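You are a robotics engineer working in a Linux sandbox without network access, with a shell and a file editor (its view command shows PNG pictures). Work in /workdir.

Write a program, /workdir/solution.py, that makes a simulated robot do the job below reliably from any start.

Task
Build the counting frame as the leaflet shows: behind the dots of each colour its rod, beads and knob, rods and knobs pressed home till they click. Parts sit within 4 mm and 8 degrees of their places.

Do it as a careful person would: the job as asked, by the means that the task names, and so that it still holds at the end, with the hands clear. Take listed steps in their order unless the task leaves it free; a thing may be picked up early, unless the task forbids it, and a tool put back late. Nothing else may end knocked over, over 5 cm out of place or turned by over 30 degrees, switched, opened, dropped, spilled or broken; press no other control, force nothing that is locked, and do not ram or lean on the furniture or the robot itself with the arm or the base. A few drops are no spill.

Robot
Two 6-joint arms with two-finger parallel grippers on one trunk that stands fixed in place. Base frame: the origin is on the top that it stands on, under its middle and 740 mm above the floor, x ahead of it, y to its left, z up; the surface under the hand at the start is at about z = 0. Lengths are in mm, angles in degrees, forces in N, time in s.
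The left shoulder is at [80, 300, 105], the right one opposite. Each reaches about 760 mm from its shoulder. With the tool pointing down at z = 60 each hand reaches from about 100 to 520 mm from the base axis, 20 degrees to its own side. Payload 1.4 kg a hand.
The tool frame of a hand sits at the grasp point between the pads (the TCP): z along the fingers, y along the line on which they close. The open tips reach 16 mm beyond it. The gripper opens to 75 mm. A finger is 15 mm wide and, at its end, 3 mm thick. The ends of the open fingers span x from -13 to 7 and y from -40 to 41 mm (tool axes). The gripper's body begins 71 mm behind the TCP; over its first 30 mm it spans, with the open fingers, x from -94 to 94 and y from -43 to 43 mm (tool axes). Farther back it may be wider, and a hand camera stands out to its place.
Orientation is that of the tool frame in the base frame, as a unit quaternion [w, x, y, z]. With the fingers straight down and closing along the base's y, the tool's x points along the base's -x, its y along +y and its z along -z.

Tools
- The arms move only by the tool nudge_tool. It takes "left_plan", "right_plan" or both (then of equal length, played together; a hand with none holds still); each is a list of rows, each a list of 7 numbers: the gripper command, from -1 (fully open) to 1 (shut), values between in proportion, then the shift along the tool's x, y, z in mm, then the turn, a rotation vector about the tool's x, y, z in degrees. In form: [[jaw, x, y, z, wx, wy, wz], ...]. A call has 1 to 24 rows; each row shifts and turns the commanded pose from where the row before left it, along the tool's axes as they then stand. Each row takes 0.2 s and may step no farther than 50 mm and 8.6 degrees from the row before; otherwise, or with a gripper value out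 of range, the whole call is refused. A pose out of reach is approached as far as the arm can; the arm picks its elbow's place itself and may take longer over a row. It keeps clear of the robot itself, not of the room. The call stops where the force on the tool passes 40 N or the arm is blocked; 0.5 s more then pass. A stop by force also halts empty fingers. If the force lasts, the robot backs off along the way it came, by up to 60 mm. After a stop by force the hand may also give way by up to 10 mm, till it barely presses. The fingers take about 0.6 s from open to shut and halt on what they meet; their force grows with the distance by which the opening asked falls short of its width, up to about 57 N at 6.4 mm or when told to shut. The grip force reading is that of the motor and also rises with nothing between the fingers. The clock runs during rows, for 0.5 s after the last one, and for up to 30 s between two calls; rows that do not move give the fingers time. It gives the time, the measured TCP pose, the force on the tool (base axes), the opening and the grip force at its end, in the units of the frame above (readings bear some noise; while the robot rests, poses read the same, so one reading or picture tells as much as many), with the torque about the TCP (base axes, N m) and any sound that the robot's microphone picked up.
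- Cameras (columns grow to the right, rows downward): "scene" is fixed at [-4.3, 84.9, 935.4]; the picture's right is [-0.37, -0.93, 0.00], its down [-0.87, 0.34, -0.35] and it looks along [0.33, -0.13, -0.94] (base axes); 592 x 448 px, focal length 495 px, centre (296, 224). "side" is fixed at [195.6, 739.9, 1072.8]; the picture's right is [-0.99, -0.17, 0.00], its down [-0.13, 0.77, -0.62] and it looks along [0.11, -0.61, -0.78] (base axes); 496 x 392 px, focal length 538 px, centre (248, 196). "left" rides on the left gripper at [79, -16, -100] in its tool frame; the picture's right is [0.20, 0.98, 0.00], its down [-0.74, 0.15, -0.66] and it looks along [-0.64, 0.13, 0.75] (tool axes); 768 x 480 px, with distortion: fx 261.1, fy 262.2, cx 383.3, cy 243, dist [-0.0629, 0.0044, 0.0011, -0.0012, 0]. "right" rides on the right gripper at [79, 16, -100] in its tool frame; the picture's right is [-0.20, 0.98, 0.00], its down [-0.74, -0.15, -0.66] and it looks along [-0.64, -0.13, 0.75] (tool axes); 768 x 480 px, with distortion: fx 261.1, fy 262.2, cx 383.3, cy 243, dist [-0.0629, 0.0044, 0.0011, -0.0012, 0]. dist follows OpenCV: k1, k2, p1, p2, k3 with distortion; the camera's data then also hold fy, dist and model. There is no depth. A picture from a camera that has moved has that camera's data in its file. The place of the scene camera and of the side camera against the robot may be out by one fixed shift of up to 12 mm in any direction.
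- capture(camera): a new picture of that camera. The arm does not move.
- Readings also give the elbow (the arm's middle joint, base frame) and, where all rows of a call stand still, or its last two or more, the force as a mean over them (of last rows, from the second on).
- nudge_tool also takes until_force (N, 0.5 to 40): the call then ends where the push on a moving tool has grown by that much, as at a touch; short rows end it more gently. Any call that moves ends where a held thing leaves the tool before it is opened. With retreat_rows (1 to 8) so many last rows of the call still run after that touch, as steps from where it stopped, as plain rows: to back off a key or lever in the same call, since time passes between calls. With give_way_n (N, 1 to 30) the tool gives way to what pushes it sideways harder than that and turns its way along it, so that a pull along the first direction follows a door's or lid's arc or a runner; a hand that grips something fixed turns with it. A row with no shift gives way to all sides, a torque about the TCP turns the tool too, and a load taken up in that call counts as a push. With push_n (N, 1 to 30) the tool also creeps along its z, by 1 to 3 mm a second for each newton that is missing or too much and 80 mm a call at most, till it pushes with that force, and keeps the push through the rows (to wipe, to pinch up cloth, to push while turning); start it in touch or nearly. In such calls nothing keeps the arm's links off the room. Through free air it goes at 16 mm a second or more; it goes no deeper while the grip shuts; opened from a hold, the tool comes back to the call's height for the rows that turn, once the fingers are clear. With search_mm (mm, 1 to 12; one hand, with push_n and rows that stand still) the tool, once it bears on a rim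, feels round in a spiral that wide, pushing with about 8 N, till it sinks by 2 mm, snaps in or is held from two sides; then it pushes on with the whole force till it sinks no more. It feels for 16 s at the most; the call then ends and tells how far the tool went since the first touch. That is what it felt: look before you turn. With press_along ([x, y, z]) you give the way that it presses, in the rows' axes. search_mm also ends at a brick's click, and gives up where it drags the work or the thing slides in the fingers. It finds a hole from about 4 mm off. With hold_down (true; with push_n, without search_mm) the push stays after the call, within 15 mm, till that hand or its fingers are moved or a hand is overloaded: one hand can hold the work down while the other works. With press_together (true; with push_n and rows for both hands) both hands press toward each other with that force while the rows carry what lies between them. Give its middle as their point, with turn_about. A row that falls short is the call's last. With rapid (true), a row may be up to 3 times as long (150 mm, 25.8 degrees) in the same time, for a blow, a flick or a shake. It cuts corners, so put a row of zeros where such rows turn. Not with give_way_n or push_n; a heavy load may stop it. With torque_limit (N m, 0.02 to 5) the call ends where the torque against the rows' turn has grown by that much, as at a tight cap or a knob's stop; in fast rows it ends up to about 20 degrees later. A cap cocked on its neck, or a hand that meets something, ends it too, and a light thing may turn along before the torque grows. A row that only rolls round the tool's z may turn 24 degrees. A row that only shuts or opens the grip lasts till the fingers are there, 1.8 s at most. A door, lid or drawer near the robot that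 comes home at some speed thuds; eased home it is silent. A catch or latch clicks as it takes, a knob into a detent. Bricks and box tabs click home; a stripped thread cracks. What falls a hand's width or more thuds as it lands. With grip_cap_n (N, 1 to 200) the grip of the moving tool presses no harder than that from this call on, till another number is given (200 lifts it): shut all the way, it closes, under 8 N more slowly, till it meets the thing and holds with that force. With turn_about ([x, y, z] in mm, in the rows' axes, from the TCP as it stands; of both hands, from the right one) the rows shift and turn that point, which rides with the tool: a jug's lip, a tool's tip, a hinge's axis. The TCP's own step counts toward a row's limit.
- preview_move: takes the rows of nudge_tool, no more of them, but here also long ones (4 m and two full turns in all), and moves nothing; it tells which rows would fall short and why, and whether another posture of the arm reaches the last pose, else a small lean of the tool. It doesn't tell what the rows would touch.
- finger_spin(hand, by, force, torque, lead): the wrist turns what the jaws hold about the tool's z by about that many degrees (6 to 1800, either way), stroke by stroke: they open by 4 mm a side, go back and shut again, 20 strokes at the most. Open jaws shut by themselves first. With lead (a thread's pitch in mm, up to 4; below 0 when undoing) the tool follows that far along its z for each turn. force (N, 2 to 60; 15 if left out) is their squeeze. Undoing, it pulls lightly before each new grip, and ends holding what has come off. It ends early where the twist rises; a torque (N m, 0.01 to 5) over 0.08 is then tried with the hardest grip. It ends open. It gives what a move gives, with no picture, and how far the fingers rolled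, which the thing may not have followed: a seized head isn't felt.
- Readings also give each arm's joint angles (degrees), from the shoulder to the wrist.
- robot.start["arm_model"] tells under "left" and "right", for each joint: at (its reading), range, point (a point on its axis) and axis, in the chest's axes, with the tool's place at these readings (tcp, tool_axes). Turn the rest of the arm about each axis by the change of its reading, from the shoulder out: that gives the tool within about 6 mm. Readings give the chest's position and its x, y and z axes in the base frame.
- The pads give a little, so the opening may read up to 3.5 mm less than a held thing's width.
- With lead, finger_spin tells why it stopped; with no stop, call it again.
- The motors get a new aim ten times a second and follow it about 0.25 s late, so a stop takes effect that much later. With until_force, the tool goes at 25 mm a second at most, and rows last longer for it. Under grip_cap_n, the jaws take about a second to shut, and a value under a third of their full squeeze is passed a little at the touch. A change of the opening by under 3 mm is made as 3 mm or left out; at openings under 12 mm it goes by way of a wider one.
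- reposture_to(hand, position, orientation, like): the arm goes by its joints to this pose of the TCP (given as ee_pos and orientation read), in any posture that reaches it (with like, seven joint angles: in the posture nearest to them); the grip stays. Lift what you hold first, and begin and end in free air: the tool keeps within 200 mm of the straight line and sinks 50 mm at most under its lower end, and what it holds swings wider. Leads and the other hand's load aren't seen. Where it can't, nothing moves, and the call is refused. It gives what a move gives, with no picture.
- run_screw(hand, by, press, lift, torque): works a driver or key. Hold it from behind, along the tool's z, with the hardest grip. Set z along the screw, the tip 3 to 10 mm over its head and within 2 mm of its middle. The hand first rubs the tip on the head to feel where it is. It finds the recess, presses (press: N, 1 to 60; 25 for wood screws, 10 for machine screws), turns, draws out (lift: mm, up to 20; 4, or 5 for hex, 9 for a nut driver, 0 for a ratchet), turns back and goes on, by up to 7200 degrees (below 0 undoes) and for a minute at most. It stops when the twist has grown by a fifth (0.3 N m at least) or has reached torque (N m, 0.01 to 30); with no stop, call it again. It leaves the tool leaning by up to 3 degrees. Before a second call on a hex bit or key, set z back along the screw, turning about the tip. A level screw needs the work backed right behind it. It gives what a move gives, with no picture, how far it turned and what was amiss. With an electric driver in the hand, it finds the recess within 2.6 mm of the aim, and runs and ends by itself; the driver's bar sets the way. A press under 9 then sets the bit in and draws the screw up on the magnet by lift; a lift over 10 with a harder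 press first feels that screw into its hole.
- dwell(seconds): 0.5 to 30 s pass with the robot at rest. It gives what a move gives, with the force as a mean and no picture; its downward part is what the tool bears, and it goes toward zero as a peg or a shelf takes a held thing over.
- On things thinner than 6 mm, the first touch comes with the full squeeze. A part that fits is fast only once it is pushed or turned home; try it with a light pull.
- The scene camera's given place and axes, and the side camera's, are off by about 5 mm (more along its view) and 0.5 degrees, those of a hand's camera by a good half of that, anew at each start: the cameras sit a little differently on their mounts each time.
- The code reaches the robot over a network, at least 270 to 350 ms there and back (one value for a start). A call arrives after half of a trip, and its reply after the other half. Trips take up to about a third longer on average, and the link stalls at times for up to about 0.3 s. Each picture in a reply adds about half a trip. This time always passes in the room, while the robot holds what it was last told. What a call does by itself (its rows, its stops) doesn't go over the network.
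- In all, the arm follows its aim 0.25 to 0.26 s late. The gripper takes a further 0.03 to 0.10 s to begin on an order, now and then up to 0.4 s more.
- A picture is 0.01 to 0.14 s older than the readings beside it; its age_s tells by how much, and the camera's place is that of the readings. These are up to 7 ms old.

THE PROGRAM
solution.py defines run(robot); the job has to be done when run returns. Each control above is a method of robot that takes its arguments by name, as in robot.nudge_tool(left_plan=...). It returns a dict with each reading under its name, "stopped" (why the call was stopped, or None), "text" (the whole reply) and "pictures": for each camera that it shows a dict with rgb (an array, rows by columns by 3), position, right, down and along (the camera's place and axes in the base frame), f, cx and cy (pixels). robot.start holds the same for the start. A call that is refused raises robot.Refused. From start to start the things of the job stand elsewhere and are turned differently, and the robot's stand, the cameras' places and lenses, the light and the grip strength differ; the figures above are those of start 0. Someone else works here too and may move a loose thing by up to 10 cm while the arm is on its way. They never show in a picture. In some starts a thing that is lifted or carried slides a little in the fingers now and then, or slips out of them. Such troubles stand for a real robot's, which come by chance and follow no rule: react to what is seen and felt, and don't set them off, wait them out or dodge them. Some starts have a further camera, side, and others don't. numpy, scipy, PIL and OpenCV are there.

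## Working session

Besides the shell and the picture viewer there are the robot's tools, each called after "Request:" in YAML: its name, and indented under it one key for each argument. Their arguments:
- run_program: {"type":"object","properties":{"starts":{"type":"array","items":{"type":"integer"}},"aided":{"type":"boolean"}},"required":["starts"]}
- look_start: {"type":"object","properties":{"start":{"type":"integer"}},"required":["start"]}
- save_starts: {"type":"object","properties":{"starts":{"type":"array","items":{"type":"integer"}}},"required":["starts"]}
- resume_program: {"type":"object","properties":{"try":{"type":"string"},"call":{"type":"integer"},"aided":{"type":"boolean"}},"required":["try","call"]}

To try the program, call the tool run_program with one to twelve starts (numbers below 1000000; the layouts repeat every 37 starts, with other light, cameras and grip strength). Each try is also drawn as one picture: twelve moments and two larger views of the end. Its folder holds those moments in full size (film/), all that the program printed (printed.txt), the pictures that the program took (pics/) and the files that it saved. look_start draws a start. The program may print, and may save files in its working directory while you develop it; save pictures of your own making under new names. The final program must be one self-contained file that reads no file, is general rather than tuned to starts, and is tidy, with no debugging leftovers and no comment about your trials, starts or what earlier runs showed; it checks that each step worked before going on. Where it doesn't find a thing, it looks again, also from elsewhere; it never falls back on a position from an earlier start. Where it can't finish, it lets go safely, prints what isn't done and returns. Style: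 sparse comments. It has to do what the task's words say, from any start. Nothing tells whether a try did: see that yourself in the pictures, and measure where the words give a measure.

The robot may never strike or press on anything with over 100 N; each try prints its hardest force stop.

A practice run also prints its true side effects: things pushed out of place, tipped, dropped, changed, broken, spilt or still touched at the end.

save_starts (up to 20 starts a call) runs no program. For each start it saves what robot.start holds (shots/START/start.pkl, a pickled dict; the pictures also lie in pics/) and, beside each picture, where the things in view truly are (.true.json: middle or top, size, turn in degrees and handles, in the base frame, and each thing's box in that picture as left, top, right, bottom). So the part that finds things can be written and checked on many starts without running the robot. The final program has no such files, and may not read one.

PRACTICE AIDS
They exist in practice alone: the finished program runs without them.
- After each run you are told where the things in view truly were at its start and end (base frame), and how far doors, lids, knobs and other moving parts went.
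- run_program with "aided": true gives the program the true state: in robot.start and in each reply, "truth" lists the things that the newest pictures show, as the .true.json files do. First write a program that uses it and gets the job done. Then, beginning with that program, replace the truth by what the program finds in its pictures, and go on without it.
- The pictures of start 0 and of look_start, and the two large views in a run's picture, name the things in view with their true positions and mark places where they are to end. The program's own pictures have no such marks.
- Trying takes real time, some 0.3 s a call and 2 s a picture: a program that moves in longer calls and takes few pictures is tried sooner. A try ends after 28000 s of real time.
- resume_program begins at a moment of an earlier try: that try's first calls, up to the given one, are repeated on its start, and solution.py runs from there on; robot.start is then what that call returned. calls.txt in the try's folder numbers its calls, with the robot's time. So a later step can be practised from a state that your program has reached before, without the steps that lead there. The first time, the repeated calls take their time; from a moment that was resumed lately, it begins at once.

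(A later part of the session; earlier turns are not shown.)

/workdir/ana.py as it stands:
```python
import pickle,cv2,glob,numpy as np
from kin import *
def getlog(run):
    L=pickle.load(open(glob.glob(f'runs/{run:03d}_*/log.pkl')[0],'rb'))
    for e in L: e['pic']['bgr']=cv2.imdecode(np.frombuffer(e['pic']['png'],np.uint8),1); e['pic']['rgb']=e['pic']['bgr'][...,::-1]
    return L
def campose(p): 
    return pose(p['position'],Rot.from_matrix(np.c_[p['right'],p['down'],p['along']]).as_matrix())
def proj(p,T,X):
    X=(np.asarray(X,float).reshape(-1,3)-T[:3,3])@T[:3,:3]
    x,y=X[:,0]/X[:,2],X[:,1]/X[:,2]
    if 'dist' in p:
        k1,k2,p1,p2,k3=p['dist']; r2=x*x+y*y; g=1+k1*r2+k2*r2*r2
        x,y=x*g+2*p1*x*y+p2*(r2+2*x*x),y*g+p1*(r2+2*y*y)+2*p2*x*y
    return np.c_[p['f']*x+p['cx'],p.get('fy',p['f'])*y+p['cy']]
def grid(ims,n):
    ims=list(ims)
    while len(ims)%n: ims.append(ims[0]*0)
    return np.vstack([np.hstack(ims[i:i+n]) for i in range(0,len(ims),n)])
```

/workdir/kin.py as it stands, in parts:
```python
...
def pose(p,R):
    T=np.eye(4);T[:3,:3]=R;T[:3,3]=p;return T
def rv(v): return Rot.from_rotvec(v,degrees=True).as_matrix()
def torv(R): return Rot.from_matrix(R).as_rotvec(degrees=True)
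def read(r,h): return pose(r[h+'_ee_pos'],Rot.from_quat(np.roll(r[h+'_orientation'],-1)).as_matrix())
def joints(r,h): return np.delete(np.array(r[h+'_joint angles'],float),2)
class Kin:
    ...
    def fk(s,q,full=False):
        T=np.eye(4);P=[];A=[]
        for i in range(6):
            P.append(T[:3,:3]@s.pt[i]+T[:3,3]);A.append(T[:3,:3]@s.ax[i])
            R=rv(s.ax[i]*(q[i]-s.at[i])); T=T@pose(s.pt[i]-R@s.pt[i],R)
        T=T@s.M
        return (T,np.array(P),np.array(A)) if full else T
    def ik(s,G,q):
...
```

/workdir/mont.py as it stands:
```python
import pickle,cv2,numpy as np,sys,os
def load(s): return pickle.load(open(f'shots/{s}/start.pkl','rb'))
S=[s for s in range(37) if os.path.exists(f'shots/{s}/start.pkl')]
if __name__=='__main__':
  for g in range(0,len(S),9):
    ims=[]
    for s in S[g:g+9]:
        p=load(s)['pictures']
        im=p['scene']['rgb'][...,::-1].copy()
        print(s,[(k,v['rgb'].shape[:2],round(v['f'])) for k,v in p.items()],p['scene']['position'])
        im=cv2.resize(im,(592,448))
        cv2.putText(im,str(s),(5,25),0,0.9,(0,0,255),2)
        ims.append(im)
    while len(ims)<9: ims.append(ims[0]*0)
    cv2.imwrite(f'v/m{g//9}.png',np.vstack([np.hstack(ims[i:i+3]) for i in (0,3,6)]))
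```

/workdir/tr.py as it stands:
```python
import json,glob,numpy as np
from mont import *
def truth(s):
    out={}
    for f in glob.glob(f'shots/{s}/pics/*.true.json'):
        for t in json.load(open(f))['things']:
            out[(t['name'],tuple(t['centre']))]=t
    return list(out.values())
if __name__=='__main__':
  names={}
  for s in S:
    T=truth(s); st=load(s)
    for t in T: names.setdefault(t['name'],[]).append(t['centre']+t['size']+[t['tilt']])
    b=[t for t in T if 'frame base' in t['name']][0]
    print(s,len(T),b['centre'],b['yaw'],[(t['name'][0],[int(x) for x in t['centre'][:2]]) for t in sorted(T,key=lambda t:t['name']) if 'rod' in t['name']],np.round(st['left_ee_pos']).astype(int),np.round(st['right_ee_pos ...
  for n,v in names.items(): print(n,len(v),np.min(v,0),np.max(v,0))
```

Request:
run_program:
  starts: [0,7,17]
  aided: true

```text
start 0: the program ran to its end; ended at 179 s after 148 calls; force stops 0; side effects: none; picture: runs/005_start0/film.png
truly, at the start (base frame, mm): counting frame base middle [341.0, -7.0, 18.0], turned -156.0 degrees; red dough bead middle [396.0, 277.0, 22.0], turned 92.0 degrees; yellow dough bead middle [270.0, -212.0, 22.0], turned 137.0 degrees; yellow dough bead middle [249.0, 270.0, 22.0], turned -80.0 degrees; green dough bead middle [323.0, 271.0, 22.0], turned -174.0 degrees; green dough bead middle [471.0, 277.0, 22.0], turned -33.0 degrees; green dough bead middle [274.0, -290.0, 22.0], turned 106.0 degrees; blue dough bead middle [248.0, 187.0, 22.0], turned -127.0 degrees; blue dough bead middle [326.0, 188.0, 22.0], turned 14.0 degrees; blue dough bead middle [470.0, 196.0, 22.0], turned 155.0 degrees; blue dough bead middle [397.0, 194.0, 22.0], turned -64.0 degrees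; red rod middle [483.0, -276.0, 43.0], turned -90.0 degrees; red knob middle [346.0, -292.0, 20.0], turned -90.0 degrees; yellow rod middle [483.0, -180.0, 60.0], turned -90.0 degrees; yellow knob middle [413.0, -212.0, 20.0], turned -90.0 degrees; green rod middle [483.0, -324.0, 77.0], turned -90.0 degrees
truly, at the end (base frame, mm): counting frame base middle [341.0, -7.0, 18.0], turned -156.0 degrees; red dough bead middle [396.0, 277.0, 22.0], turned 92.0 degrees; yellow dough bead middle [270.0, -212.0, 22.0], turned 137.0 degrees; yellow dough bead middle [249.0, 270.0, 22.0], turned -80.0 degrees; green dough bead middle [323.0, 271.0, 22.0], turned -174.0 degrees; green dough bead middle [471.0, 277.0, 22.0], turned -33.0 degrees; green dough bead middle [274.0, -290.0, 22.0], turned 106.0 degrees; blue dough bead middle [248.0, 187.0, 22.0], turned -127.0 degrees; blue dough bead middle [326.0, 188.0, 22.0], turned 14.0 degrees; blue dough bead middle [470.0, 196.0, 22.0], turned 155.0 degrees; blue dough bead middle [397.0, 194.0, 22.0], turned -64.0 degrees; red rod middle [483.0, -276.0, 43.0], turned -90.0 degrees; red knob middle [346.0, -292.0, 20.0], turned -90.0 degrees; yellow rod middle [483.0, -180.0, 60.0], turned -90.0 degrees; yellow knob middle [413.0, -212.0, 20.0], turned -90.0 degrees; green rod middle [483.0, -324.0, 77.0], turned -90.0 degrees

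start 7: the program ran to its end; ended at 190 s after 148 calls; force stops 0; side effects: none; picture: runs/005_start7/film.png
truly, at the start (base frame, mm): counting frame base middle [251.0, -28.0, 18.0], turned 38.0 degrees; red dough bead middle [396.0, 293.0, 22.0], turned 92.0 degrees; yellow dough bead middle [228.0, -251.0, 22.0], turned 139.0 degrees; yellow dough bead middle [250.0, 287.0, 22.0], turned -80.0 degrees; green dough bead middle [324.0, 287.0, 22.0], turned -174.0 degrees; green dough bead middle [471.0, 293.0, 22.0], turned -33.0 degrees; green dough bead middle [235.0, -329.0, 22.0], turned 108.0 degrees; blue dough bead middle [248.0, 204.0, 22.0], turned -127.0 degrees; blue dough bead middle [327.0, 204.0, 22.0], turned 14.0 degrees; blue dough bead middle [471.0, 212.0, 22.0], turned 155.0 degrees; blue dough bead middle [397.0, 211.0, 22.0], turned -64.0 degrees; red rod middle [443.0, -306.0, 43.0], turned -88.0 degrees; red knob middle [307.0, -328.0, 20.0], turned -88.0 degrees; yellow rod middle [439.0, -210.0, 60.0], turned -88.0 degrees; yellow knob middle [370.0, -245.0, 20.0], turned -88.0 degrees; green rod middle [445.0, -354.0, 77.0], turned -88.0 degrees
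truly, at the end (base frame, mm): counting frame base middle [251.0, -28.0, 18.0], turned 38.0 degrees; red dough bead middle [396.0, 293.0, 22.0], turned 92.0 degrees; yellow dough bead middle [228.0, -251.0, 22.0], turned 139.0 degrees; yellow dough bead middle [250.0, 287.0, 22.0], turned -80.0 degrees; green dough bead middle [324.0, 287.0, 22.0], turned -174.0 degrees; green dough bead middle [471.0, 293.0, 22.0], turned -33.0 degrees; green dough bead middle [235.0, -329.0, 22.0], turned 108.0 degrees; blue dough bead middle [248.0, 204.0, 22.0], turned -127.0 degrees; blue dough bead middle [327.0, 204.0, 22.0], turned 14.0 degrees; blue dough bead middle [471.0, 212.0, 22.0], turned 155.0 degrees; blue dough bead middle [397.0, 211.0, 22.0], turned -64.0 degrees; red rod middle [443.0, -306.0, 43.0], turned -88.0 degrees; red knob middle [307.0, -328.0, 20.0], turned -88.0 degrees; yellow rod middle [439.0, -210.0, 60.0], turned -88.0 degrees; yellow knob middle [370.0, -245.0, 20.0], turned -88.0 degrees; green rod middle [445.0, -354.0, 77.0], turned -88.0 degrees

start 17: the program ran to its end; ended at 185 s after 145 calls; force stops 0; side effects: none; picture: runs/005_start17/film.png
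truly, at the start (base frame, mm): counting frame base middle [248.0, -52.0, 18.0], turned 24.0 degrees; red dough bead middle [363.0, 235.0, 22.0], turned 90.0 degrees; yellow dough bead middle [200.0, -264.0, 22.0], turned 131.0 degrees; yellow dough bead middle [216.0, 232.0, 22.0], turned -82.0 degrees; green dough bead middle [290.0, 230.0, 22.0], turned -176.0 degrees; green dough bead middle [438.0, 233.0, 22.0], turned -35.0 degrees; green dough bead middle [196.0, -342.0, 22.0], turned 100.0 degrees; blue dough bead middle [212.0, 150.0, 22.0], turned -129.0 degrees; blue dough bead middle [291.0, 147.0, 22.0], turned 12.0 degrees; blue dough bead middle [435.0, 151.0, 22.0], turned 153.0 degrees; blue dough bead middle [361.0, 152.0, 22.0], turned -66.0 degrees; red rod middle [405.0, -350.0, 43.0], turned -97.0 degrees; red knob middle [267.0, -351.0, 20.0], turned -96.0 degrees; yellow rod middle [415.0, -252.0, 60.0], turned -95.0 degrees; yellow knob middle [342.0, -279.0, 20.0], turned -96.0 degrees; green rod middle [400.0, -397.0, 77.0], turned -98.0 degrees
truly, at the end (base frame, mm): counting frame base middle [248.0, -52.0, 18.0], turned 24.0 degrees; red dough bead middle [363.0, 235.0, 22.0], turned 90.0 degrees; yellow dough bead middle [200.0, -264.0, 22.0], turned 131.0 degrees; yellow dough bead middle [216.0, 232.0, 22.0], turned -82.0 degrees; green dough bead middle [290.0, 230.0, 22.0], turned -176.0 degrees; green dough bead middle [438.0, 233.0, 22.0], turned -35.0 degrees; green dough bead middle [196.0, -342.0, 22.0], turned 100.0 degrees; blue dough bead middle [212.0, 150.0, 22.0], turned -129.0 degrees; blue dough bead middle [291.0, 147.0, 22.0], turned 12.0 degrees; blue dough bead middle [435.0, 151.0, 22.0], turned 153.0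 degrees; blue dough bead middle [361.0, 152.0, 22.0], turned -66.0 degrees; red rod middle [405.0, -350.0, 43.0], turned -97.0 degrees; red knob middle [267.0, -351.0, 20.0], turned -96.0 degrees; yellow rod middle [415.0, -255.0, 60.0], turned -95.0 degrees; yellow knob middle [342.0, -279.0, 20.0], turned -96.0 degrees; green rod middle [400.0, -398.0, 77.0], turned -98.0 degrees
```

```bash
cd /workdir; sed -i "s|def getlog(run):|def getlog(run,st='*'):|; s|runs/{run:03d}_\*/log.pkl|runs/{run:03d}_start{st}/log.pkl|" ana.py; cat runs/005_*/printed.txt | head; python3 - <<'E'
from ana import *
L=getlog(5,0)
ims=[]
B=pose([341,-7,0],rv([0,0,-156]))
for e in [L[i] for i in (0,2,8,15)]:
    p=e['pic'];im=p['bgr'].copy()
    for c in ([145,55,36],[-145,55,36],[145,-55,36],[-145,-55,36]):
        uv=proj(p,campose(p),B[:3,:3]@c+B[:3,3])[0]
        if abs(uv).max()<2000: cv2.circle(im,tuple(uv.astype(int)),4,(0,0,255),1)
    ims.append(im)
cv2.imwrite('v/a.png',grid(ims,2))
E
```

```text
(no output)
```

View /workdir/v/a.png

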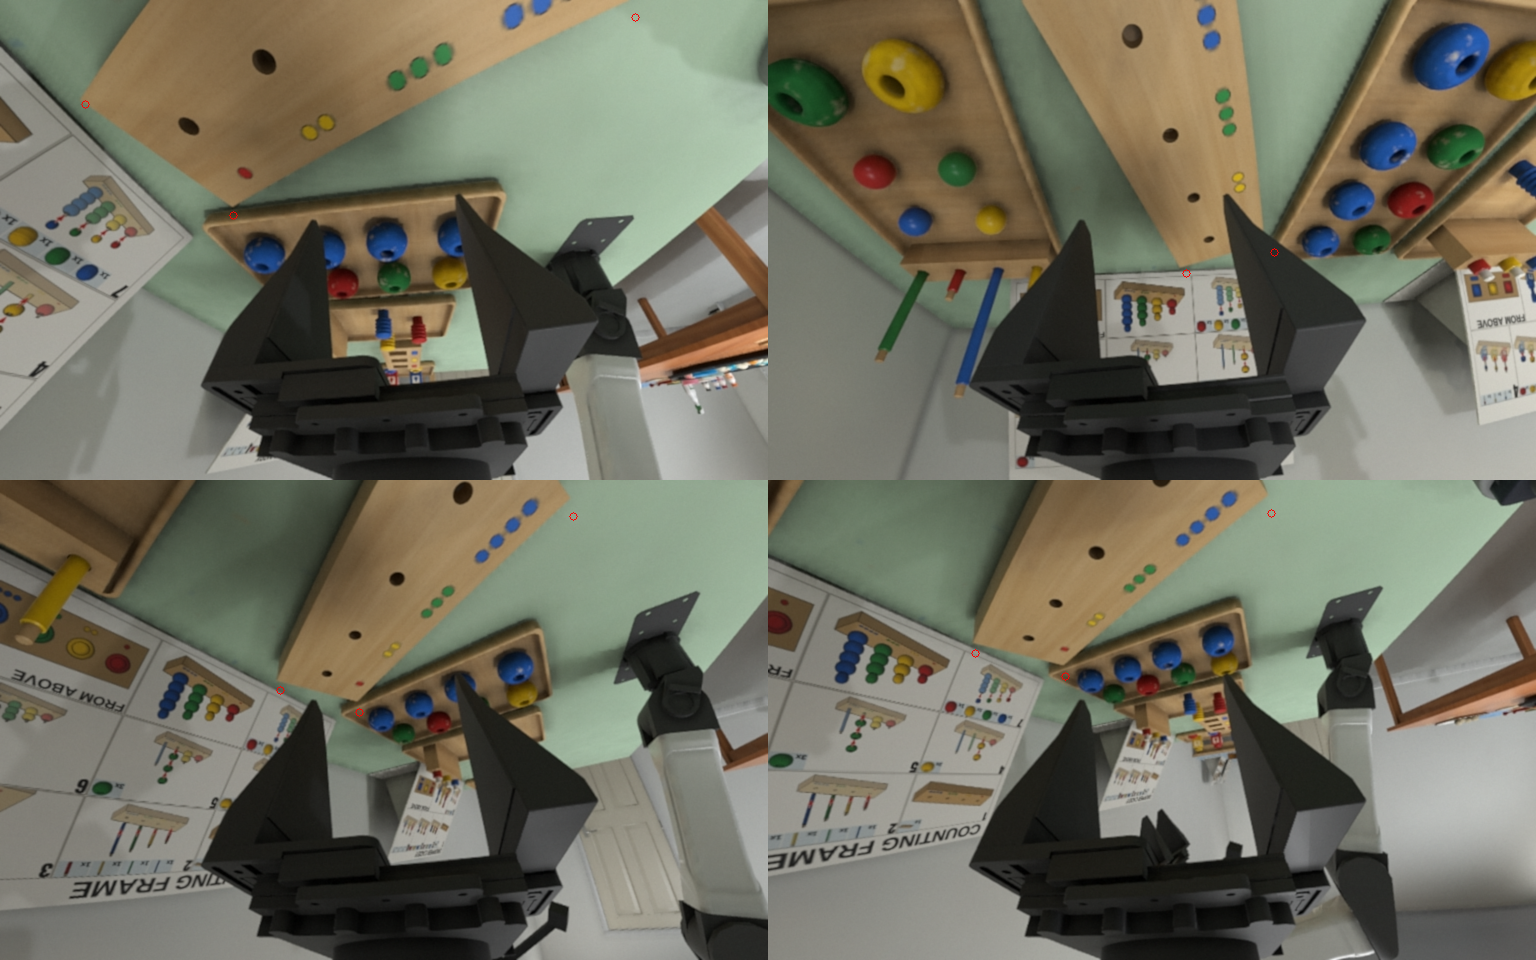

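```bash
cd /workdir; python3 - <<'E'
from ana import *
from tr import truth,S,load
acc=[]
for s in S:
    p=load(s)['pictures']['scene'];b=[t for t in truth(s) if 'frame base' in t['name']][0]
    B=pose(b['centre'][:2]+[0],rv([0,0,b['yaw']]))
    X,Y=np.meshgrid(np.arange(-180,180,.5),np.arange(90,-90,-.5));P=np.stack([X,Y,X*0+36],-1).reshape(-1,3)
    uv=proj(p,campose(p),P@B[:3,:3].T+B[:3,3]).reshape(X.shape+(2,)).astype(np.float32)
    im=cv2.remap(p['rgb'][...,::-1].copy(),uv[...,0],uv[...,1],cv2.INTER_CUBIC)
    if s in(0,1,3,5,7,9,13,17,19,21,25,29): acc.append(im)
ref=acc[0].astype(np.float32);out=[]
for im in acc:
    f=lambda a:cv2.GaussianBlur((a[...,2].astype(np.float32)-a[...,1]),(0,0),2)
    W=np.eye(2,3,dtype=np.float32)
    W[:,2]=cv2.phaseCorrelate(f(acc[0]),f(im))[0]
    try:_,W=cv2.findTransformECC(f(acc[0]),f(im),W,cv2.MOTION_AFFINE,(3,100,1e-6))
    except: continue
    out.append(cv2.warpAffine(im,W,(720,360),flags=cv2.INTER_CUBIC|cv2.WARP_INVERSE_MAP))
m=np.median(out,0).astype(np.uint8)
g=m.astype(float)
wood=(g[...,2]>g[...,1]+5)
print(np.where(wood[150])[0][[0,-1]]/2-180, 90-np.where(wood[:,360])[0][[0,-1]]/2)
dark=(g.sum(2)<250)&(g[...,2]>g[...,0])&(g[...,2]>=g[...,1])
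ch=g/g.sum(2,keepdims=True); w0=np.median(ch[140:200,300:420].reshape(-1,3),0)
M=((np.linalg.norm(ch-w0,axis=2)>.07)|dark).astype(np.uint8)
n,l,st,c=cv2.connectedComponentsWithStats(M)
for i in range(1,n): print(st[i,4],c[i,0]/2-180,90-c[i,1]/2,st[i,2:4]/2)
cv2.imwrite('v/a.png',m)
E
```

```text
[-180.   148.5] [ 48.5 -67.5]
102999 -1.5401314575869662 0.11672443421780088 [360. 169.]
1 -180.0 72.5 [0.5 0.5]
8 -172.5 67.8125 [2.5 1. ]
1 148.5 33.5 [0.5 0.5]
9 -179.16666666666666 11.0 [1. 3.]
387 -105.2532299741602 -1.532299741602074 [11.5 11.5]
387 -34.741602067183464 -1.8126614987080103 [11.5 11.5]
392 35.94770408163265 -2.1160714285714306 [11.  11.5]
400 106.6825 -2.4150000000000063 [11.5 12. ]
1 -146.5 1.0 [0.5 0.5]
1 148.5 -15.5 [0.5 0.5]
302 -105.48013245033113 -46.463576158940384 [ 9.5 10. ]
569 -34.94200351493848 -46.19420035149386 [23.5 10. ]
1758 106.63651877133105 -46.441410693970425 [53.  11.5]
279 22.224014336917577 -46.654121863799276 [9.5 9.5]
291 35.312714776632305 -46.64776632302406 [10.   9.5]
275 48.81090909090909 -46.68727272727273 [9.5 9. ]
1 -101.5 -66.0 [0.5 0.5]
18 -35.72222222222223 -66.61111111111111 [4.  1.5]
1 -20.5 -68.0 [0.5 0.5]
38 -178.01315789473685 -87.89473684210526 [3.5 3.5]<stdin>:24: RuntimeWarning: invalid value encountered in divide
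```

View /workdir/v/a.png

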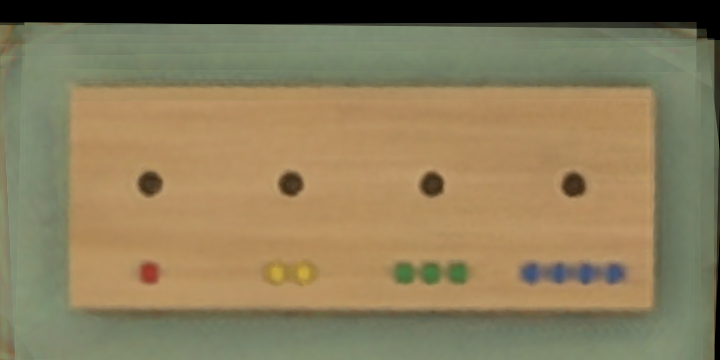

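```bash
cd /workdir; python3 - <<'E'
from ana import *
from tr import truth,S,load
ims=[]
for s in (0,7,12,16,27,34):
  for c in ('scene','left','right'):
    im=cv2.GaussianBlur(load(s)['pictures'][c]['rgb'].astype(np.float32),(0,0),.7).reshape(-1,3)
    l=np.log(im+8);a=l[:,0]-l[:,1];b=l[:,2]-l[:,1]
    ia=np.clip((a+1.6)*90,0,299).astype(int);ib=np.clip((1.3-b)*90,0,299).astype(int)
    n=np.zeros((300,300));np.add.at(n,(ib,ia),1)
    col=np.zeros((300,300,3));np.add.at(col,(ib,ia),im)
    col=col/np.maximum(col.max(2,keepdims=True),1)*255*np.clip(np.log1p(n)/6,0,1)[...,None]
    o=col[...,::-1].astype(np.uint8).copy()
    for k in(-1,0,1):
        cv2.line(o,(int((k+1.6)*90),0),(int((k+1.6)*90),299),(70,70,70));cv2.line(o,(0,int((1.3-k)*90)),(299,int((1.3-k)*90)),(70,70,70))
    cv2.putText(o,f'{s} {c}',(3,15),0,.5,(255,255,255));ims.append(o)
cv2.imwrite('v/a.png',grid(ims,6))
E
```

```text
(no output)
```

View /workdir/v/a.png

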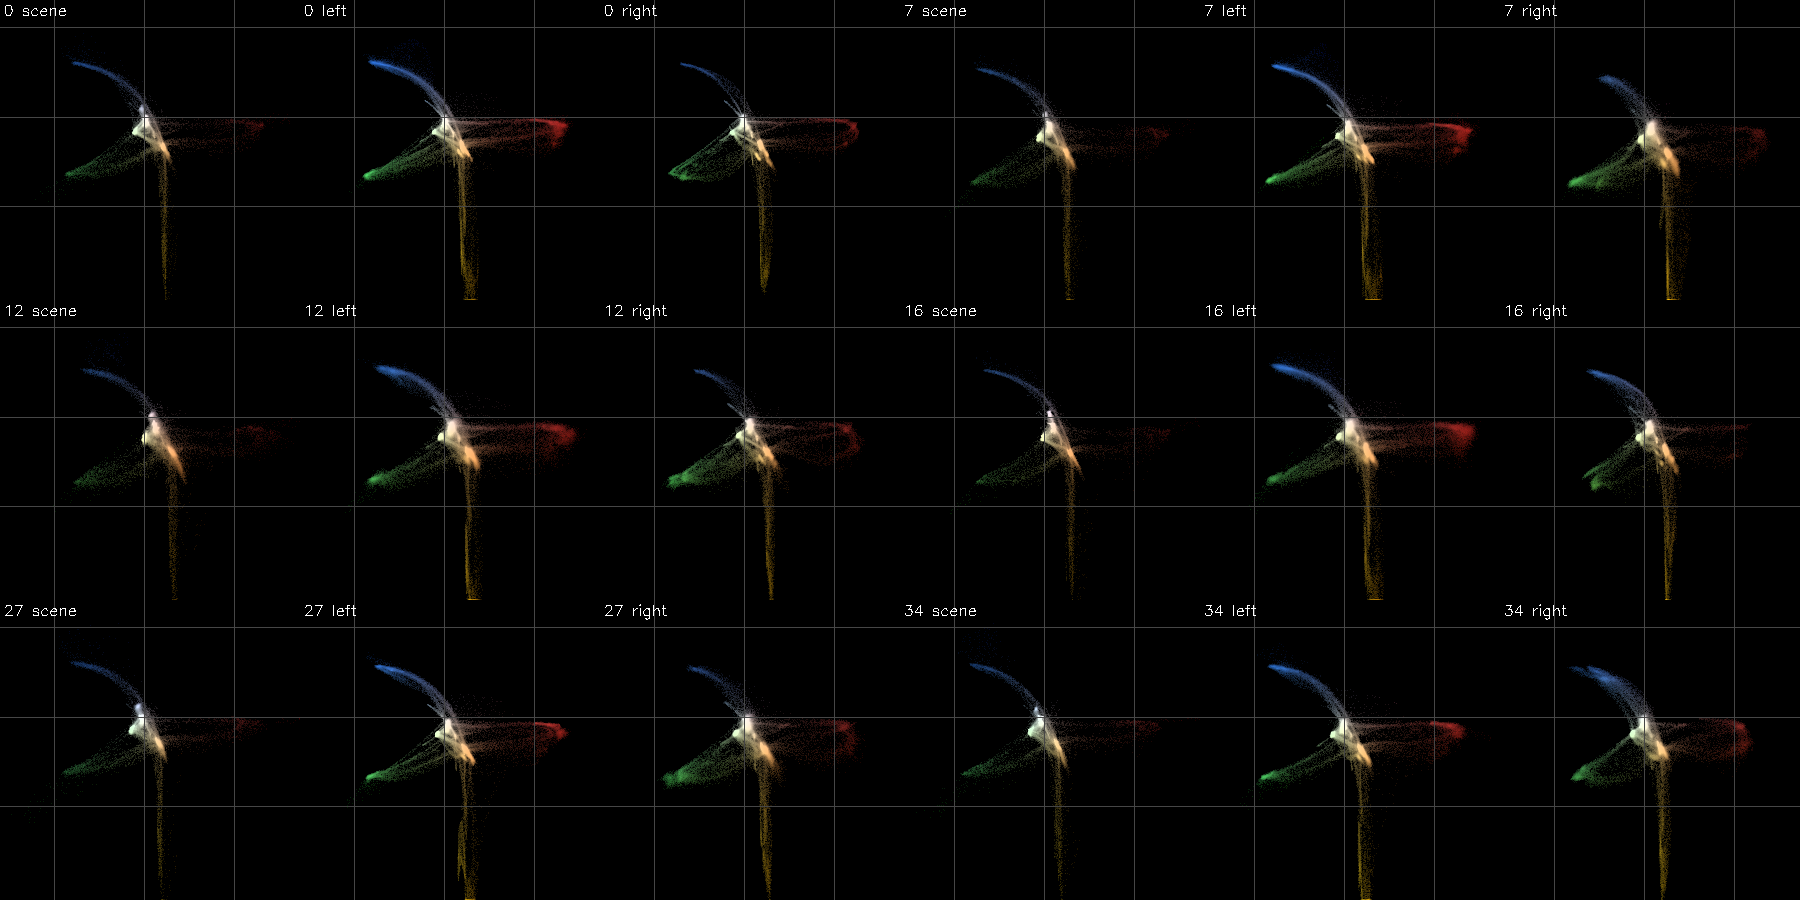

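```bash
cd /workdir; cat > vis0.py <<'E'
import numpy as np,cv2
from kin import *
def unit(v): return v/np.linalg.norm(v,axis=-1,keepdims=True)
def apply(T,P): return P@T[:3,:3].T+T[:3,3]
inv=np.linalg.inv
def ramp(x,a,b): return np.clip((x-a)/(b-a),0,1)
class View:
    def __init__(s,pic):
        s.f=np.array([pic['f'],pic.get('fy',pic['f'])]);s.c=np.array([pic['cx'],pic['cy']])+OFF
        s.dist=np.array(pic.get('dist',np.zeros(5)),float)
        s.T=pose(pic['position'],Rot.from_matrix(np.c_[pic['right'],pic['down'],pic['along']]).as_matrix())
        s.rgb=cv2.GaussianBlur(pic['rgb'].astype(np.float32),(0,0),0.6)
        l=np.log(s.rgb+8);a=l[...,0]-l[...,1];b=l[...,2]-l[...,1];v=s.rgb.max(2)
        m={'red':ramp(a,.5,.8)*ramp(b,-.75,-.55),'green':ramp(-a,.25,.5)*ramp(-b,.1,.3),'blue':ramp(b-a,.25,.6)*ramp(b,0,.15),
           'yellow':ramp(-b,.7,1)*ramp(a,-.15,0)*ramp(-a,-.7,-.5),'dark':ramp(-v,-80,-50)}
        m['wood']=ramp(a-b,.28,.42)*ramp(a,.03,.11)*(1-m['red'])*(1-m['yellow'])
        m['hole']=1-ramp(v/cv2.medianBlur(v.astype(np.uint8),61).clip(1),.5,.8)
        s.maps={k:x.astype(np.float32) for k,x in m.items()}
        s.h,s.w=v.shape; s.free=np.ones(v.shape,np.float32)
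    def pix(s,X):
        z=np.maximum(X[...,2],1e-3);x,y=X[...,0]/z,X[...,1]/z
        k1,k2,p1,p2,_=s.dist;r2=np.minimum(x*x+y*y,9);g=1+k1*r2+k2*r2*r2
        return np.stack([x*g+2*p1*x*y+p2*(r2+2*x*x),y*g+p1*(r2+2*y*y)+2*p2*x*y],-1)*s.f+s.c
    def at(s,img,uv):
        uv=np.clip(uv,-50,2000).astype(np.float32)
        return cv2.remap(img,uv[...,0],uv[...,1],cv2.INTER_LINEAR)
    def edges(s,P,N,kind,reach,w=2.5):
        """P, N: contour points and outward normals, camera frame. Returns outward offset (px), weight, gradient."""
        uv=s.pix(P);t=unit(s.pix(P+0.1*unit(np.cross(N,P)))-uv+1e-12);n=np.c_[t[:,1],-t[:,0]]
        G=np.stack([((s.pix(P+0.01*e)-uv)*n).sum(1)*100 for e in np.eye(3)],1)
        sg=np.sign((G*N).sum(1))[:,None];n*=sg;G*=sg
        k=int(w*2);o=np.arange(-reach-w,reach+w+.01,.5)
        f=s.at(s.maps[kind],uv[:,None]+o[:,None]*n[:,None])
        c=np.cumsum(np.c_[np.zeros(len(f)),f],1);i=np.arange(k,len(o)-k)
        step=(c[:,i]-c[:,i-k]-c[:,i+k+1]+c[:,i+1])/k
        j=np.argmax(step-.15*np.abs(o[i])/reach,1);q=step[np.arange(len(f)),j];d=o[i][j]
        o=np.arange(-w,w+.01,.5);ok=q>.4
        for _ in range(2):
            pts=uv[:,None]+(d[:,None]+o)[...,None]*n[:,None];col=s.at(s.rgb,pts)
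            A,B=col[:,:2].mean(1),col[:,-2:].mean(1)
            D=A-B;M=unit(A+B+1e-3);E=D-(0 if kind in('hole','dark') else SH)*M*(D*M).sum(1,keepdims=True)
            al=((col-B[:,None])*E[:,None]).sum(2)/np.maximum((D*E).sum(1),1)[:,None]
            d=d+np.clip((np.clip(al[:,1:-1],-.1,1.1).mean(1)-.5)*(2*w-.5),-1.5,1.5)
        ok&=(s.at(s.free,pts).min(1)>.99)&(P[:,2]>20)
        return d,ok*1.,G,uv,n
OFF=-0.5;SH=0.9
def circle(c,r,n):
    a=np.arange(n)*2*np.pi/n;N=np.c_[np.cos(a),np.sin(a),a*0];return np.array(c)+r*N,N
def base_contours(eye,g):
    out=[];Ps=[];Ns=[];half=np.array([145.,55])
    for ax in(0,1):
        for sg in(-1,1):
            t=np.arange(-half[1-ax]+5,half[1-ax]-4,5.);P=np.zeros((len(t),3));P[:,1-ax]=t;P[:,ax]=sg*half[ax]
            P[:,2]=0 if eye[ax]*sg>half[ax] else 36
            N=P*0;N[:,ax]=sg
            out.append(('wood',P,N,'near' if P[0,2]==0 else 'far'))
    for k,c in enumerate(('red','yellow','green','blue')):
        x=-105+70*k
        out.append(('hole',*circle([x,g['hy'],36],g['hr'],16),'hole'))
        L=[circle([x+(j-k/2)*g['ds'],g['dy'],36+g['dz']],g['dr'],12) for j in range(k+1)]
        out.append((c,np.vstack([l[0] for l in L]),np.vstack([l[1] for l in L]),'dot'))
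    return out
def fit_base(v,X,g,reaches=(20,12,8,4,3,2),dbg=None):
    for it,reach in enumerate(reaches):
        J=[];r=[];W=[];info=[]
        for kind,P,N,tag in base_contours(inv(X)[:3,3],g):
            if reach>5 and tag=='dot': continue
            Pc=apply(X,P);d,w,G,uv,n=v.edges(Pc,N@X[:3,:3].T,kind,reach)
            J.append(np.c_[G,np.cross(Pc,G)]);r.append(d);W.append(w);info.append((tag,P,N,d,w,G@X[:3,:3],uv,n))
        J,r,W=np.vstack(J),np.concatenate(r),np.concatenate(W);x=np.zeros(6)
        for k in range(8):
            w=W/(1+((r-J@x)/max(.6,reach/2/(1+k)))**2)**2
            H=J.T@(J*w[:,None])+np.diag([1/(4.**2)]*3+[1/.05**2]*3)*(1 if reach>5 else .1)
            x=np.linalg.solve(H,J.T@(w*r))
        X=pose(x[:3],rv(np.degrees(x[3:])))@X
    e=r-J@x
    return X,H,np.sqrt((w*e*e).sum()/w.sum()),w.sum(),info
def coarse(v,X,g):
    best=None
    C=base_contours(inv(X)[:3,3],g);sh=np.stack(np.meshgrid(np.arange(-36,37,2),np.arange(-36,37,2)),-1).reshape(-1,1,2)
    sc=0
    for kind,P,N,tag in C:
        m=cv2.GaussianBlur(v.maps[kind],(0,0),1.5)*v.free
        a,b=(v.pix(apply(X,P+N*k)) for k in(-4,4))
        ok=(v.at(v.free,a[None]+sh)>.9)&(v.at(v.free,b[None]+sh)>.9)
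        sc=sc+((v.at(m,a[None]+sh)-v.at(m,b[None]+sh))*ok).sum(1)
    d=sh[np.argmax(sc),0]
    P=apply(X,np.vstack([c[1] for c in C]));uv=v.pix(P);ok=v.at(v.free,uv[None])[0]>.9
    P=P[ok];J=np.stack([(v.pix(P+1e-4*np.cross(e,P))-v.pix(P)).ravel()*1e4 for e in np.eye(3)],1)
    w=np.linalg.solve(J.T@J+np.eye(3)*1e5,J.T@np.tile(d,len(P)))
    return pose([0,0,0],rv(np.degrees(w)))@X
E
cat > cal1.py <<'E'
from ana import *
from vis0 import *
import sys
g=dict(hy=7,hr=6.5,ds=13,dy=-37,dr=5,dz=0.3)
BT={0:(341,-7,-156),7:(251,-28,38),17:(248,-52,24)}
def gmask(L,h):
    m=np.median([e['pic']['rgb'].max(2) for e in L if e['cam']==h][::2],0)<75
    n,l=cv2.connectedComponents(m.astype(np.uint8));m=l==l[440,400]
    return 1-cv2.dilate(cv2.morphologyEx(m.astype(np.uint8),cv2.MORPH_CLOSE,np.ones((9,9))),np.ones((7,7))).astype(np.float32)
if __name__=='__main__':
  res={};ims=[]
  for st in BT:
    L=getlog(5,st);B=pose([*BT[st][:2],0],rv([0,0,BT[st][2]]));M={h:gmask(L,h) for h in('left','right')};res[st]=[]
    for i,e in enumerate(L):
        v=View(e['pic']);v.free=M[e['cam']]
        X=coarse(v,inv(v.T)@B,g)
        X,H,rms,n,info=fit_base(v,X,g,(8,6,4,3,2,2))
        T=B@inv(X);tool_=read(e['r'],e['cam']);D=T@inv(v.T)
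        res[st].append(dict(h=e['cam'],tag=e['tag'],T=T,Tr=v.T,H=H,X=X,rms=rms,n=n,r=e['r'],C=e['C'],info=info))
        if st==0 and i<22:print(e['cam'][0],e['tag'],joints(e['r'],e['cam']),'rms %.2f n %d'%(rms,n),'dtcp',(D@tool_)[:3,3]-tool_[:3,3],'dR',torv(D[:3,:3]))
        if st==0 and i in(0,2,8,15):
            im=e['pic']['bgr'].copy()
            for tag,P,N,d,w,G,uv,nn in info:
                for u,k in zip(uv+d[:,None]*nn,w):
                    if k and 0<u[0]<767 and 0<u[1]<479: im[int(u[1]+.5),int(u[0]+.5)]=(255,0,255)
            ims.append(im)
  cv2.imwrite('v/a.png',grid(ims,2));pickle.dump(res,open('cal.pkl','wb'))
  for st in res:
    print(st,np.percentile([e['rms'] for e in res[st]],[50,90,100]),np.percentile([e['n'] for e in res[st]],[0,10,50]))
    for tg in('near','far','hole','dot'):
        A=[];b=[]
        for e in res[st]:
            for tag,P,N,d,w,G,uv,nn in e['info']:
                if tag==tg:
                    k=(w>0)&(abs(d)<1.5);xs=np.round((P[:,0]+105)/70)*70-105
                    A.append(np.c_[(G*N).sum(1),G[:,1],G[:,2],G[:,0]*(P[:,0]-xs)/13,np.ones(len(d))][k]);b.append(d[k])
        A=np.vstack(A);b=np.concatenate(b);c={'near':[0,4],'far':[0,4],'hole':[0,1,2,4],'dot':[0,1,2,3,4]}[tg]
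        print('  ',tg,len(b),np.linalg.lstsq(A[:,c],b,rcond=None)[0],b.std().round(2))
E
time python3 cal1.py
```

```text
r a [ 54.3  40.6  51.6  80.   82.8 -43. ] rms 0.22 n 141 dtcp [-2.92  3.82  2.57] dR [ 2.33 -0.68 -1.38]
r a [ 45.3  39.   51.1  80.9  84.8 -28. ] rms 0.23 n 148 dtcp [-3.97  4.23  2.64] dR [ 2.64 -0.87 -0.95]
r a [42.6 19.5 77.6 75.7 94.  27.7] rms 0.24 n 167 dtcp [-4.93  5.15  2.42] dR [ 3.24 -1.3  -1.07]
r a [ 34.4  16.1  82.7  60.8  63.8 -48.8] rms 0.28 n 141 dtcp [-2.46  0.53  5.7 ] dR [ 2.33 -1.04 -0.92]
r b [ 34.4  15.9  83.7  59.9  63.8 -48.8] rms 0.28 n 139 dtcp [-2.3   0.84  6.02] dR [ 2.18 -0.97 -0.77]
r b [ 33.9  16.3  82.4  60.4  63.5 -49.5] rms 0.29 n 136 dtcp [-0.78 -0.77  5.89] dR [ 2.2  -1.01 -1.04]
r b [ 34.5  16.2  82.6  60.3  63.5 -48.8] rms 0.28 n 140 dtcp [-2.43  0.81  5.87] dR [ 2.28 -1.   -0.86]
r a [ 49.4  15.5  89.2  47.3 110.2  33.2] rms 0.22 n 119 dtcp [-5.01  5.02  5.18] dR [ 3.47 -0.93 -0.74]
r a [ 40.8  10.7  84.2  66.8  80.2 -26.9] rms 0.26 n 174 dtcp [-3.38  2.18  5.26] dR [ 2.67 -0.99 -1.01]
r a [ 52.4  23.1  68.7  61.7 102.1  22.9] rms 0.21 n 112 dtcp [-6.88  3.91  5.6 ] dR [ 3.5  -0.69 -0.76]
r a [ 52.1  15.4  74.4  66.6 107.3  34.9] rms 0.23 n 135 dtcp [-6.57  6.18  4.94] dR [ 3.56 -0.72 -0.71]
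r b [ 52.   15.2  75.6  66.8 107.3  34.9] rms 0.23 n 144 dtcp [-7.53  5.43  4.96] dR [ 3.75 -0.78 -0.71]
r b [ 51.8  15.2  74.4  66.8 107.3  35. ] rms 0.23 n 136 dtcp [-5.96  4.31  5.23] dR [ 3.83 -0.74 -0.85]
r b [ 52.3  15.6  74.5  67.3 107.5  35.6] rms 0.23 n 141 dtcp [-8.3   5.85  5.06] dR [ 3.76 -0.71 -0.62]
r a [ 42.5  -5.5 100.6  58.6  78.7 -21.9] rms 0.28 n 162 dtcp [-4.26  1.8   7.1 ] dR [ 2.7  -0.72 -0.73]
r a [ 43.   -4.1 100.7  55.5  71.3 -30.9] rms 0.27 n 154 dtcp [-3.67  0.21  7.2 ] dR [ 2.54 -0.75 -1.03]
r a [55.7 10.2 75.2 73.8 92.2  7.1] rms 0.24 n 179 dtcp [-5.84  5.17  4.48] dR [ 3.   -0.45 -1.  ]
r a [ 56.2   7.1  80.2  68.   72.2 -32.8] rms 0.26 n 108 dtcp [-5.19  3.81  5.56] dR [ 2.32 -0.37 -1.01]
r b [ 56.3   6.6  81.5  66.9  72.2 -32.8] rms 0.25 n 109 dtcp [-5.32  3.77  5.24] dR [ 2.4  -0.37 -1.03]
r b [ 56.1   6.7  80.4  67.3  71.6 -33.4] rms 0.25 n 97 dtcp [-4.66  3.51  5.71] dR [ 2.43 -0.35 -0.99]
r b [ 56.6   7.1  80.4  67.3  71.6 -32.8] rms 0.26 n 99 dtcp [-6.55  4.49  5.63] dR [ 2.41 -0.28 -0.73]
r a [ 45.   11.3  79.1  64.8 104.1  28.1] rms 0.20 n 118 dtcp [-5.78  5.97  5.03] dR [ 3.38 -1.05 -0.54]
0 [0.25 0.29 0.33] [ 97.84 110.19 141.49]
   near 1087 [ 0.06 -0.2 ] 0.24
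   far 4791 [ 0.07 -0.08] 0.2
   hole 2742 [-0.05  0.06 -0.14 -0.54] 0.41
   dot 4098 [ 0.09 -0.05  0.1   0.26 -0.6 ] 0.52
7 [0.26 0.29 0.32] [ 77.79  83.41 146.13]
   near 769 [ 0.08 -0.19] 0.26
   far 4800 [-0.01  0.02] 0.14
   hole 2501 [ 0.    0.1  -0.21 -0.54] 0.37
   dot 4776 [ 0.18  0.01  0.01  0.29 -0.79] 0.5
17 [0.26 0.3  0.34] [ 59.75  76.9  149.03]
   near 923 [ 0.06 -0.24] 0.34
   far 4663 [-0.01  0.  ] 0.18
   hole 2516 [ 0.01  0.14 -0.07 -0.6 ] 0.45
   dot 4770 [ 0.18  0.02  0.16  0.28 -0.74] 0.52
real	0m23.284s
user	0m22.310s
sys	0m0.236s
```

```bash
cd /workdir; cat > cal2.py <<'E'
from ana import *
from mont import load
from scipy.optimize import least_squares
inv=np.linalg.inv
res=pickle.load(open('cal.pkl','rb'))
def tw(x): return pose(x[:3],rv(x[3:6]))
def grav(K,q):
    T,P,A=K.fk(q,True)
    W=T[:3,3]+T[:3,:3]@[-45,0,-165]
    ms=[((P[1]+P[2])/2,1.5,1),((P[2]+P[3])/2,1.0,2),(W*.5+P[3]*.5,.45,3),(T[:3,3]+T[:3,:3]@[-42,0,-120],.9,5)]
    return np.array([sum(np.cross(c-P[j],[0,0,-9.8*m])@A[j] for c,m,k in ms if k>=j)/1000 for j in range(6)])
for st in res:
  for h in('right','left'):
    E=[e for e in res[st] if e['h']==h and e['n']>70];K=Kin(load(st),h)
    for e in E:
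        e['q']=joints(e['r'],h);e['g']=grav(K,e['q']);e['F']=K.fk(e['q']);e['tool']=read(e['r'],h)
        e['qc']=K.ik(e['C'][h],e['q'])[0]-K.ik(e['tool'],e['q'])[0]
        e['L']=np.linalg.cholesky(inv(inv(e['H'])*.3**2+np.diag([.15**2]*3+[.0007**2]*3))).T
    mount=inv(E[0]['tool'])@E[0]['Tr']
    def f(x,use,raw=False):
        out=[];x=x*use
        for e in E:
            d=x[:6]+x[6:12]*e['g']+x[12:18]*np.tanh(e['qc']/.05)+x[18:24]*(e['q']-[40,10,80,60,90,0])/50+x[24:30]*np.tanh(e['g']/.1)
            T=tw(np.r_[x[36:38],0,0,0,x[38]])@K.fk(e['q']+d)@tw(x[39:45])@inv(e['F'])@e['Tr']@tw(x[30:36])
            D=inv(T)@e['T']
            if raw: D=T@inv(e['T']);p=(e['T']@inv(mount))[:3,3];out.append(np.r_[D[:3,:3]@p+D[:3,3]-p,torv(D[:3,:3])])
            else: out.append(e['L']@np.r_[D[:3,3],np.radians(torv(D[:3,:3]))])
        if raw: return np.array(out)
        return np.r_[np.concatenate(out),x/np.r_[[3]*6,[.3]*6,[.5]*6,[1]*6,[.5]*6,[2]*3,[.3]*3,.3,.3,.3,[3]*3,[3]*3]]
    for name,idx in(('off',[]),('off+grav',range(6,12)),('off+grav+lash',range(6,18)),('+gain',range(6,24)),('+all',list(range(6,30))+list(range(39,45)))):
        use=np.zeros(45);use[:6]=1;use[30:39]=1;use[list(idx)]=1
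        s=least_squares(f,np.zeros(45),args=(use,),max_nfev=6);x=s.x
        print(st,h,len(E),name,'chi %.2f'%np.sqrt(2*s.cost/len(E)/6),f(x,use,True).std(0))
        if name in('off+grav+lash','+all'):print('      off',x[:6],'grav',x[6:12],'lash',x[12:18],'\n      cam',x[30:36],'B',x[36:39],*(['gain',x[18:24],'sg',x[24:30],'tool',x[39:45]] if name=='+all' else []))
E
time python3 cal2.py
```

```text
0 right 42 off chi 2.97 [0.65 0.91 0.57 0.24 0.15 0.18]
0 right 42 off+grav chi 2.82 [0.64 0.93 0.55 0.23 0.15 0.16]
0 right 42 off+grav+lash chi 2.18 [0.46 0.81 0.56 0.23 0.15 0.08]
      off [ 1.52 -0.65  0.45 -2.73 -0.92  1.3 ] grav [ 0.    0.04 -0.06  0.22  0.96  0.  ] lash [-0.11 -0.   -0.01 -0.04 -0.07 -0.05] 
      cam [-0.72 -0.02 -2.39  0.08  0.04  0.11] B [ 0.06 -2.19 -1.62]
0 right 42 +gain chi 2.08 [0.45 0.81 0.54 0.24 0.14 0.08]
0 right 42 +all chi 2.05 [0.45 0.8  0.54 0.23 0.14 0.08]
      off [ 1.39 -1.2   1.67 -3.   -0.9   0.78] grav [-0.    0.11 -0.31  0.09  0.01  0.  ] lash [-0.13 -0.   -0.01 -0.03 -0.05 -0.04] 
      cam [-0.01  0.03 -0.51  0.12 -0.11 -0.06] B [-0.   -1.73 -1.57] gain [ 0.29 -0.51 -0.07 -0.36  0.75 -0.07] sg [-0.   -0.03  0.05  0.4   0.49  0.13] tool [ 1.51  0.36 -1.02 -0.23 -0.07  0.51]
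0 left 16 off chi 3.66 [0.86 0.88 0.84 0.29 0.36 0.27]
0 left 16 off+grav chi 3.44 [0.73 0.74 0.73 0.31 0.37 0.28]
0 left 16 off+grav+lash chi 3.27 [0.65 0.76 0.74 0.32 0.34 0.27]
      off [-0.01 -0.33 -0.5  -0.6  -0.97 -0.23] grav [ 0.    0.08  0.28 -0.37  0.23  0.02] lash [-0.06  0.04  0.03  0.03 -0.11 -0.02] 
      cam [-2.73  4.9  -5.66  0.11  0.17  0.28] B [-0.17 -0.48  0.39]
0 left 16 +gain chi 2.98 [0.79 0.73 0.63 0.27 0.32 0.24]
0 left 16 +all chi 2.94 [0.75 0.75 0.63 0.26 0.33 0.25]
      off [ 0.29 -0.49 -2.92  0.32 -0.94  0.14] grav [-0.    0.19  0.5   0.25 -0.    0.02] lash [-0.04  0.03 -0.    0.   -0.07  0.03] 
      cam [-0.35  0.19 -1.72 -0.01 -0.01  0.02] B [-0.1   0.12  0.66] gain [-0.12 -0.35  0.68  0.26  0.02 -0.34] sg [ 0.   -0.01 -0.08 -0.61 -0.1   0.42] tool [ 1.35 -0.68 -3.14 -0.32  0.52  0.38]
7 right 42 off chi 4.53 [1.16 0.92 2.12 0.31 0.29 0.21]
7 right 42 off+grav chi 4.38 [1.03 0.96 2.15 0.28 0.28 0.21]
7 right 42 off+grav+lash chi 4.03 [0.96 0.78 2.16 0.29 0.28 0.16]
      off [-0.38 -0.35 -0.67  0.3   1.22 -3.7 ] grav [-0.    0.04  0.26  0.31  0.58 -0.03] lash [-0.15  0.01  0.01 -0.03 -0.07 -0.04] 
      cam [ 1.54 -1.55  1.93  0.15  0.31  0.12] B [-0.77  4.19  0.56]
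7 right 42 +gain chi 3.99 [0.94 0.82 2.12 0.28 0.29 0.15]
7 right 42 +all chi 3.97 [0.96 0.81 2.11 0.29 0.28 0.16]
      off [-0.46 -1.38 -0.7  -0.18  1.22 -1.55] grav [-0.    0.19  0.35  0.31 -0.04 -0.03] lash [-0.16  0.02  0.01 -0.04 -0.06 -0.04] 
      cam [-2.01 -1.1  -0.72  0.    0.52  0.49] B [-0.85  4.54  0.53] gain [ 0.16 -1.1  -0.18  0.29 -0.21 -0.01] sg [ 0.   -0.04 -0.02  0.2  -0.03 -0.78] tool [-1.92  1.04  1.59  0.38  0.26 -2.34]
7 left 16 off chi 4.41 [1.   1.73 2.01 0.25 0.27 0.19]
7 left 16 off+grav chi 4.33 [0.93 1.75 1.89 0.26 0.27 0.19]
7 left 16 off+grav+lash chi 4.14 [0.89 1.73 1.84 0.23 0.26 0.17]
      off [ 2.12  0.02  2.87 -3.81  0.26 -1.91] grav [-0.    0.02 -0.28  0.48 -0.56 -0.  ] lash [-0.07 -0.04  0.04 -0.01 -0.06 -0.04] 
      cam [ 0.19  2.92 -0.72  0.2  -0.08 -0.11] B [-0.65 -1.74  1.86]
7 left 16 +gain chi 4.07 [0.87 1.64 1.75 0.26 0.25 0.19]
7 left 16 +all chi 4.03 [0.8  1.59 1.75 0.27 0.26 0.19]
      off [ 2.43  3.05  1.22 -4.09  0.3  -1.31] grav [ 0.   -0.42  0.05  0.31 -0.04 -0.  ] lash [-0.08 -0.04  0.02 -0.02 -0.06 -0.05] 
      cam [ 0.19  1.08 -0.68  0.07 -0.06 -0.06] B [-0.67 -1.53  2.24] gain [-0.31  2.65  0.08  0.26  2.67  0.08] sg [ 0.    0.08  0.03  0.02  0.97 -0.08] tool [-1.43  0.72 -2.72  0.16  0.1   0.76]
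17 right 38 off chi 6.26 [1.17 1.8  3.45 0.87 0.23 0.25]
17 right 38 off+grav chi 6.17 [1.1  1.69 3.46 0.85 0.23 0.25]
17 right 38 off+grav+lash chi 5.97 [1.14 1.67 3.45 0.85 0.24 0.18]
      off [ 1.83 -0.08 -3.5  -0.69  0.64 -1.29] grav [ 0.    0.04  0.61 -0.06  0.7   0.01] lash [-0.12  0.03 -0.03 -0.05 -0.01 -0.02] 
      cam [-0.06 -0.51  2.99 -0.18 -0.1  -0.11] B [-0.8   2.56 -1.96]
17 right 38 +gain chi 5.84 [1.05 1.71 3.42 0.81 0.26 0.17]
17 right 38 +all chi 5.84 [1.06 1.7  3.42 0.81 0.26 0.17]
      off [ 1.97 -0.06 -5.16 -1.8   0.59 -0.81] grav [-0.    0.07  1.08  0.21 -0.06  0.02] lash [-0.11  0.03 -0.04 -0.09  0.01 -0.02] 
      cam [-0.32  0.07 -0.04  0.07 -0.26 -0.16] B [-0.74  2.11 -2.1 ] gain [-0.22 -0.02  0.2   1.59 -0.14 -0.01] sg [ 0.   -0.   -0.14  0.09 -0.01  0.42] tool [-2.9  -0.23 -0.62 -0.06 -0.25 -0.62]
17 left 15 off chi 4.50 [1.34 1.07 0.99 0.23 0.23 0.21]
17 left 15 off+grav chi 3.67 [0.97 0.67 0.72 0.21 0.17 0.2 ]
17 left 15 off+grav+lash chi 2.99 [0.95 0.58 0.57 0.19 0.17 0.09]
      off [-2.18 -2.57 -0.22  1.74 -0.08 -1.43] grav [-0.    0.22  0.47  0.66  0.64 -0.  ] lash [-0.14 -0.12 -0.02 -0.02 -0.03 -0.13] 
      cam [ 1.16 -4.72  1.9   0.37  0.16  0.06] B [ 0.38 -0.24 -2.23]
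17 left 15 +gain chi 2.80 [0.9  0.54 0.6  0.18 0.17 0.1 ]
17 left 15 +all chi 2.77 [0.86 0.55 0.6  0.19 0.17 0.1 ]
      off [-2.08 -2.37  1.02  1.68  0.08 -0.89] grav [-0.    0.23  0.13  1.05 -0.   -0.  ] lash [-0.14 -0.1  -0.05 -0.04 -0.04 -0.13] 
      cam [ 0.35 -1.6   1.05 -0.02  0.05 -0.  ] B [ 0.41 -0.06 -2.17] gain [-0.13  0.12  0.66  0.66  0.89  0.12] sg [-0.   -0.07  0.03  0.24  0.73 -0.08] tool [1.82 0.49 3.79 0.1  0.04 0.52]
real	0m50.266s
user	1m3.193s
sys	0m0.172s
```

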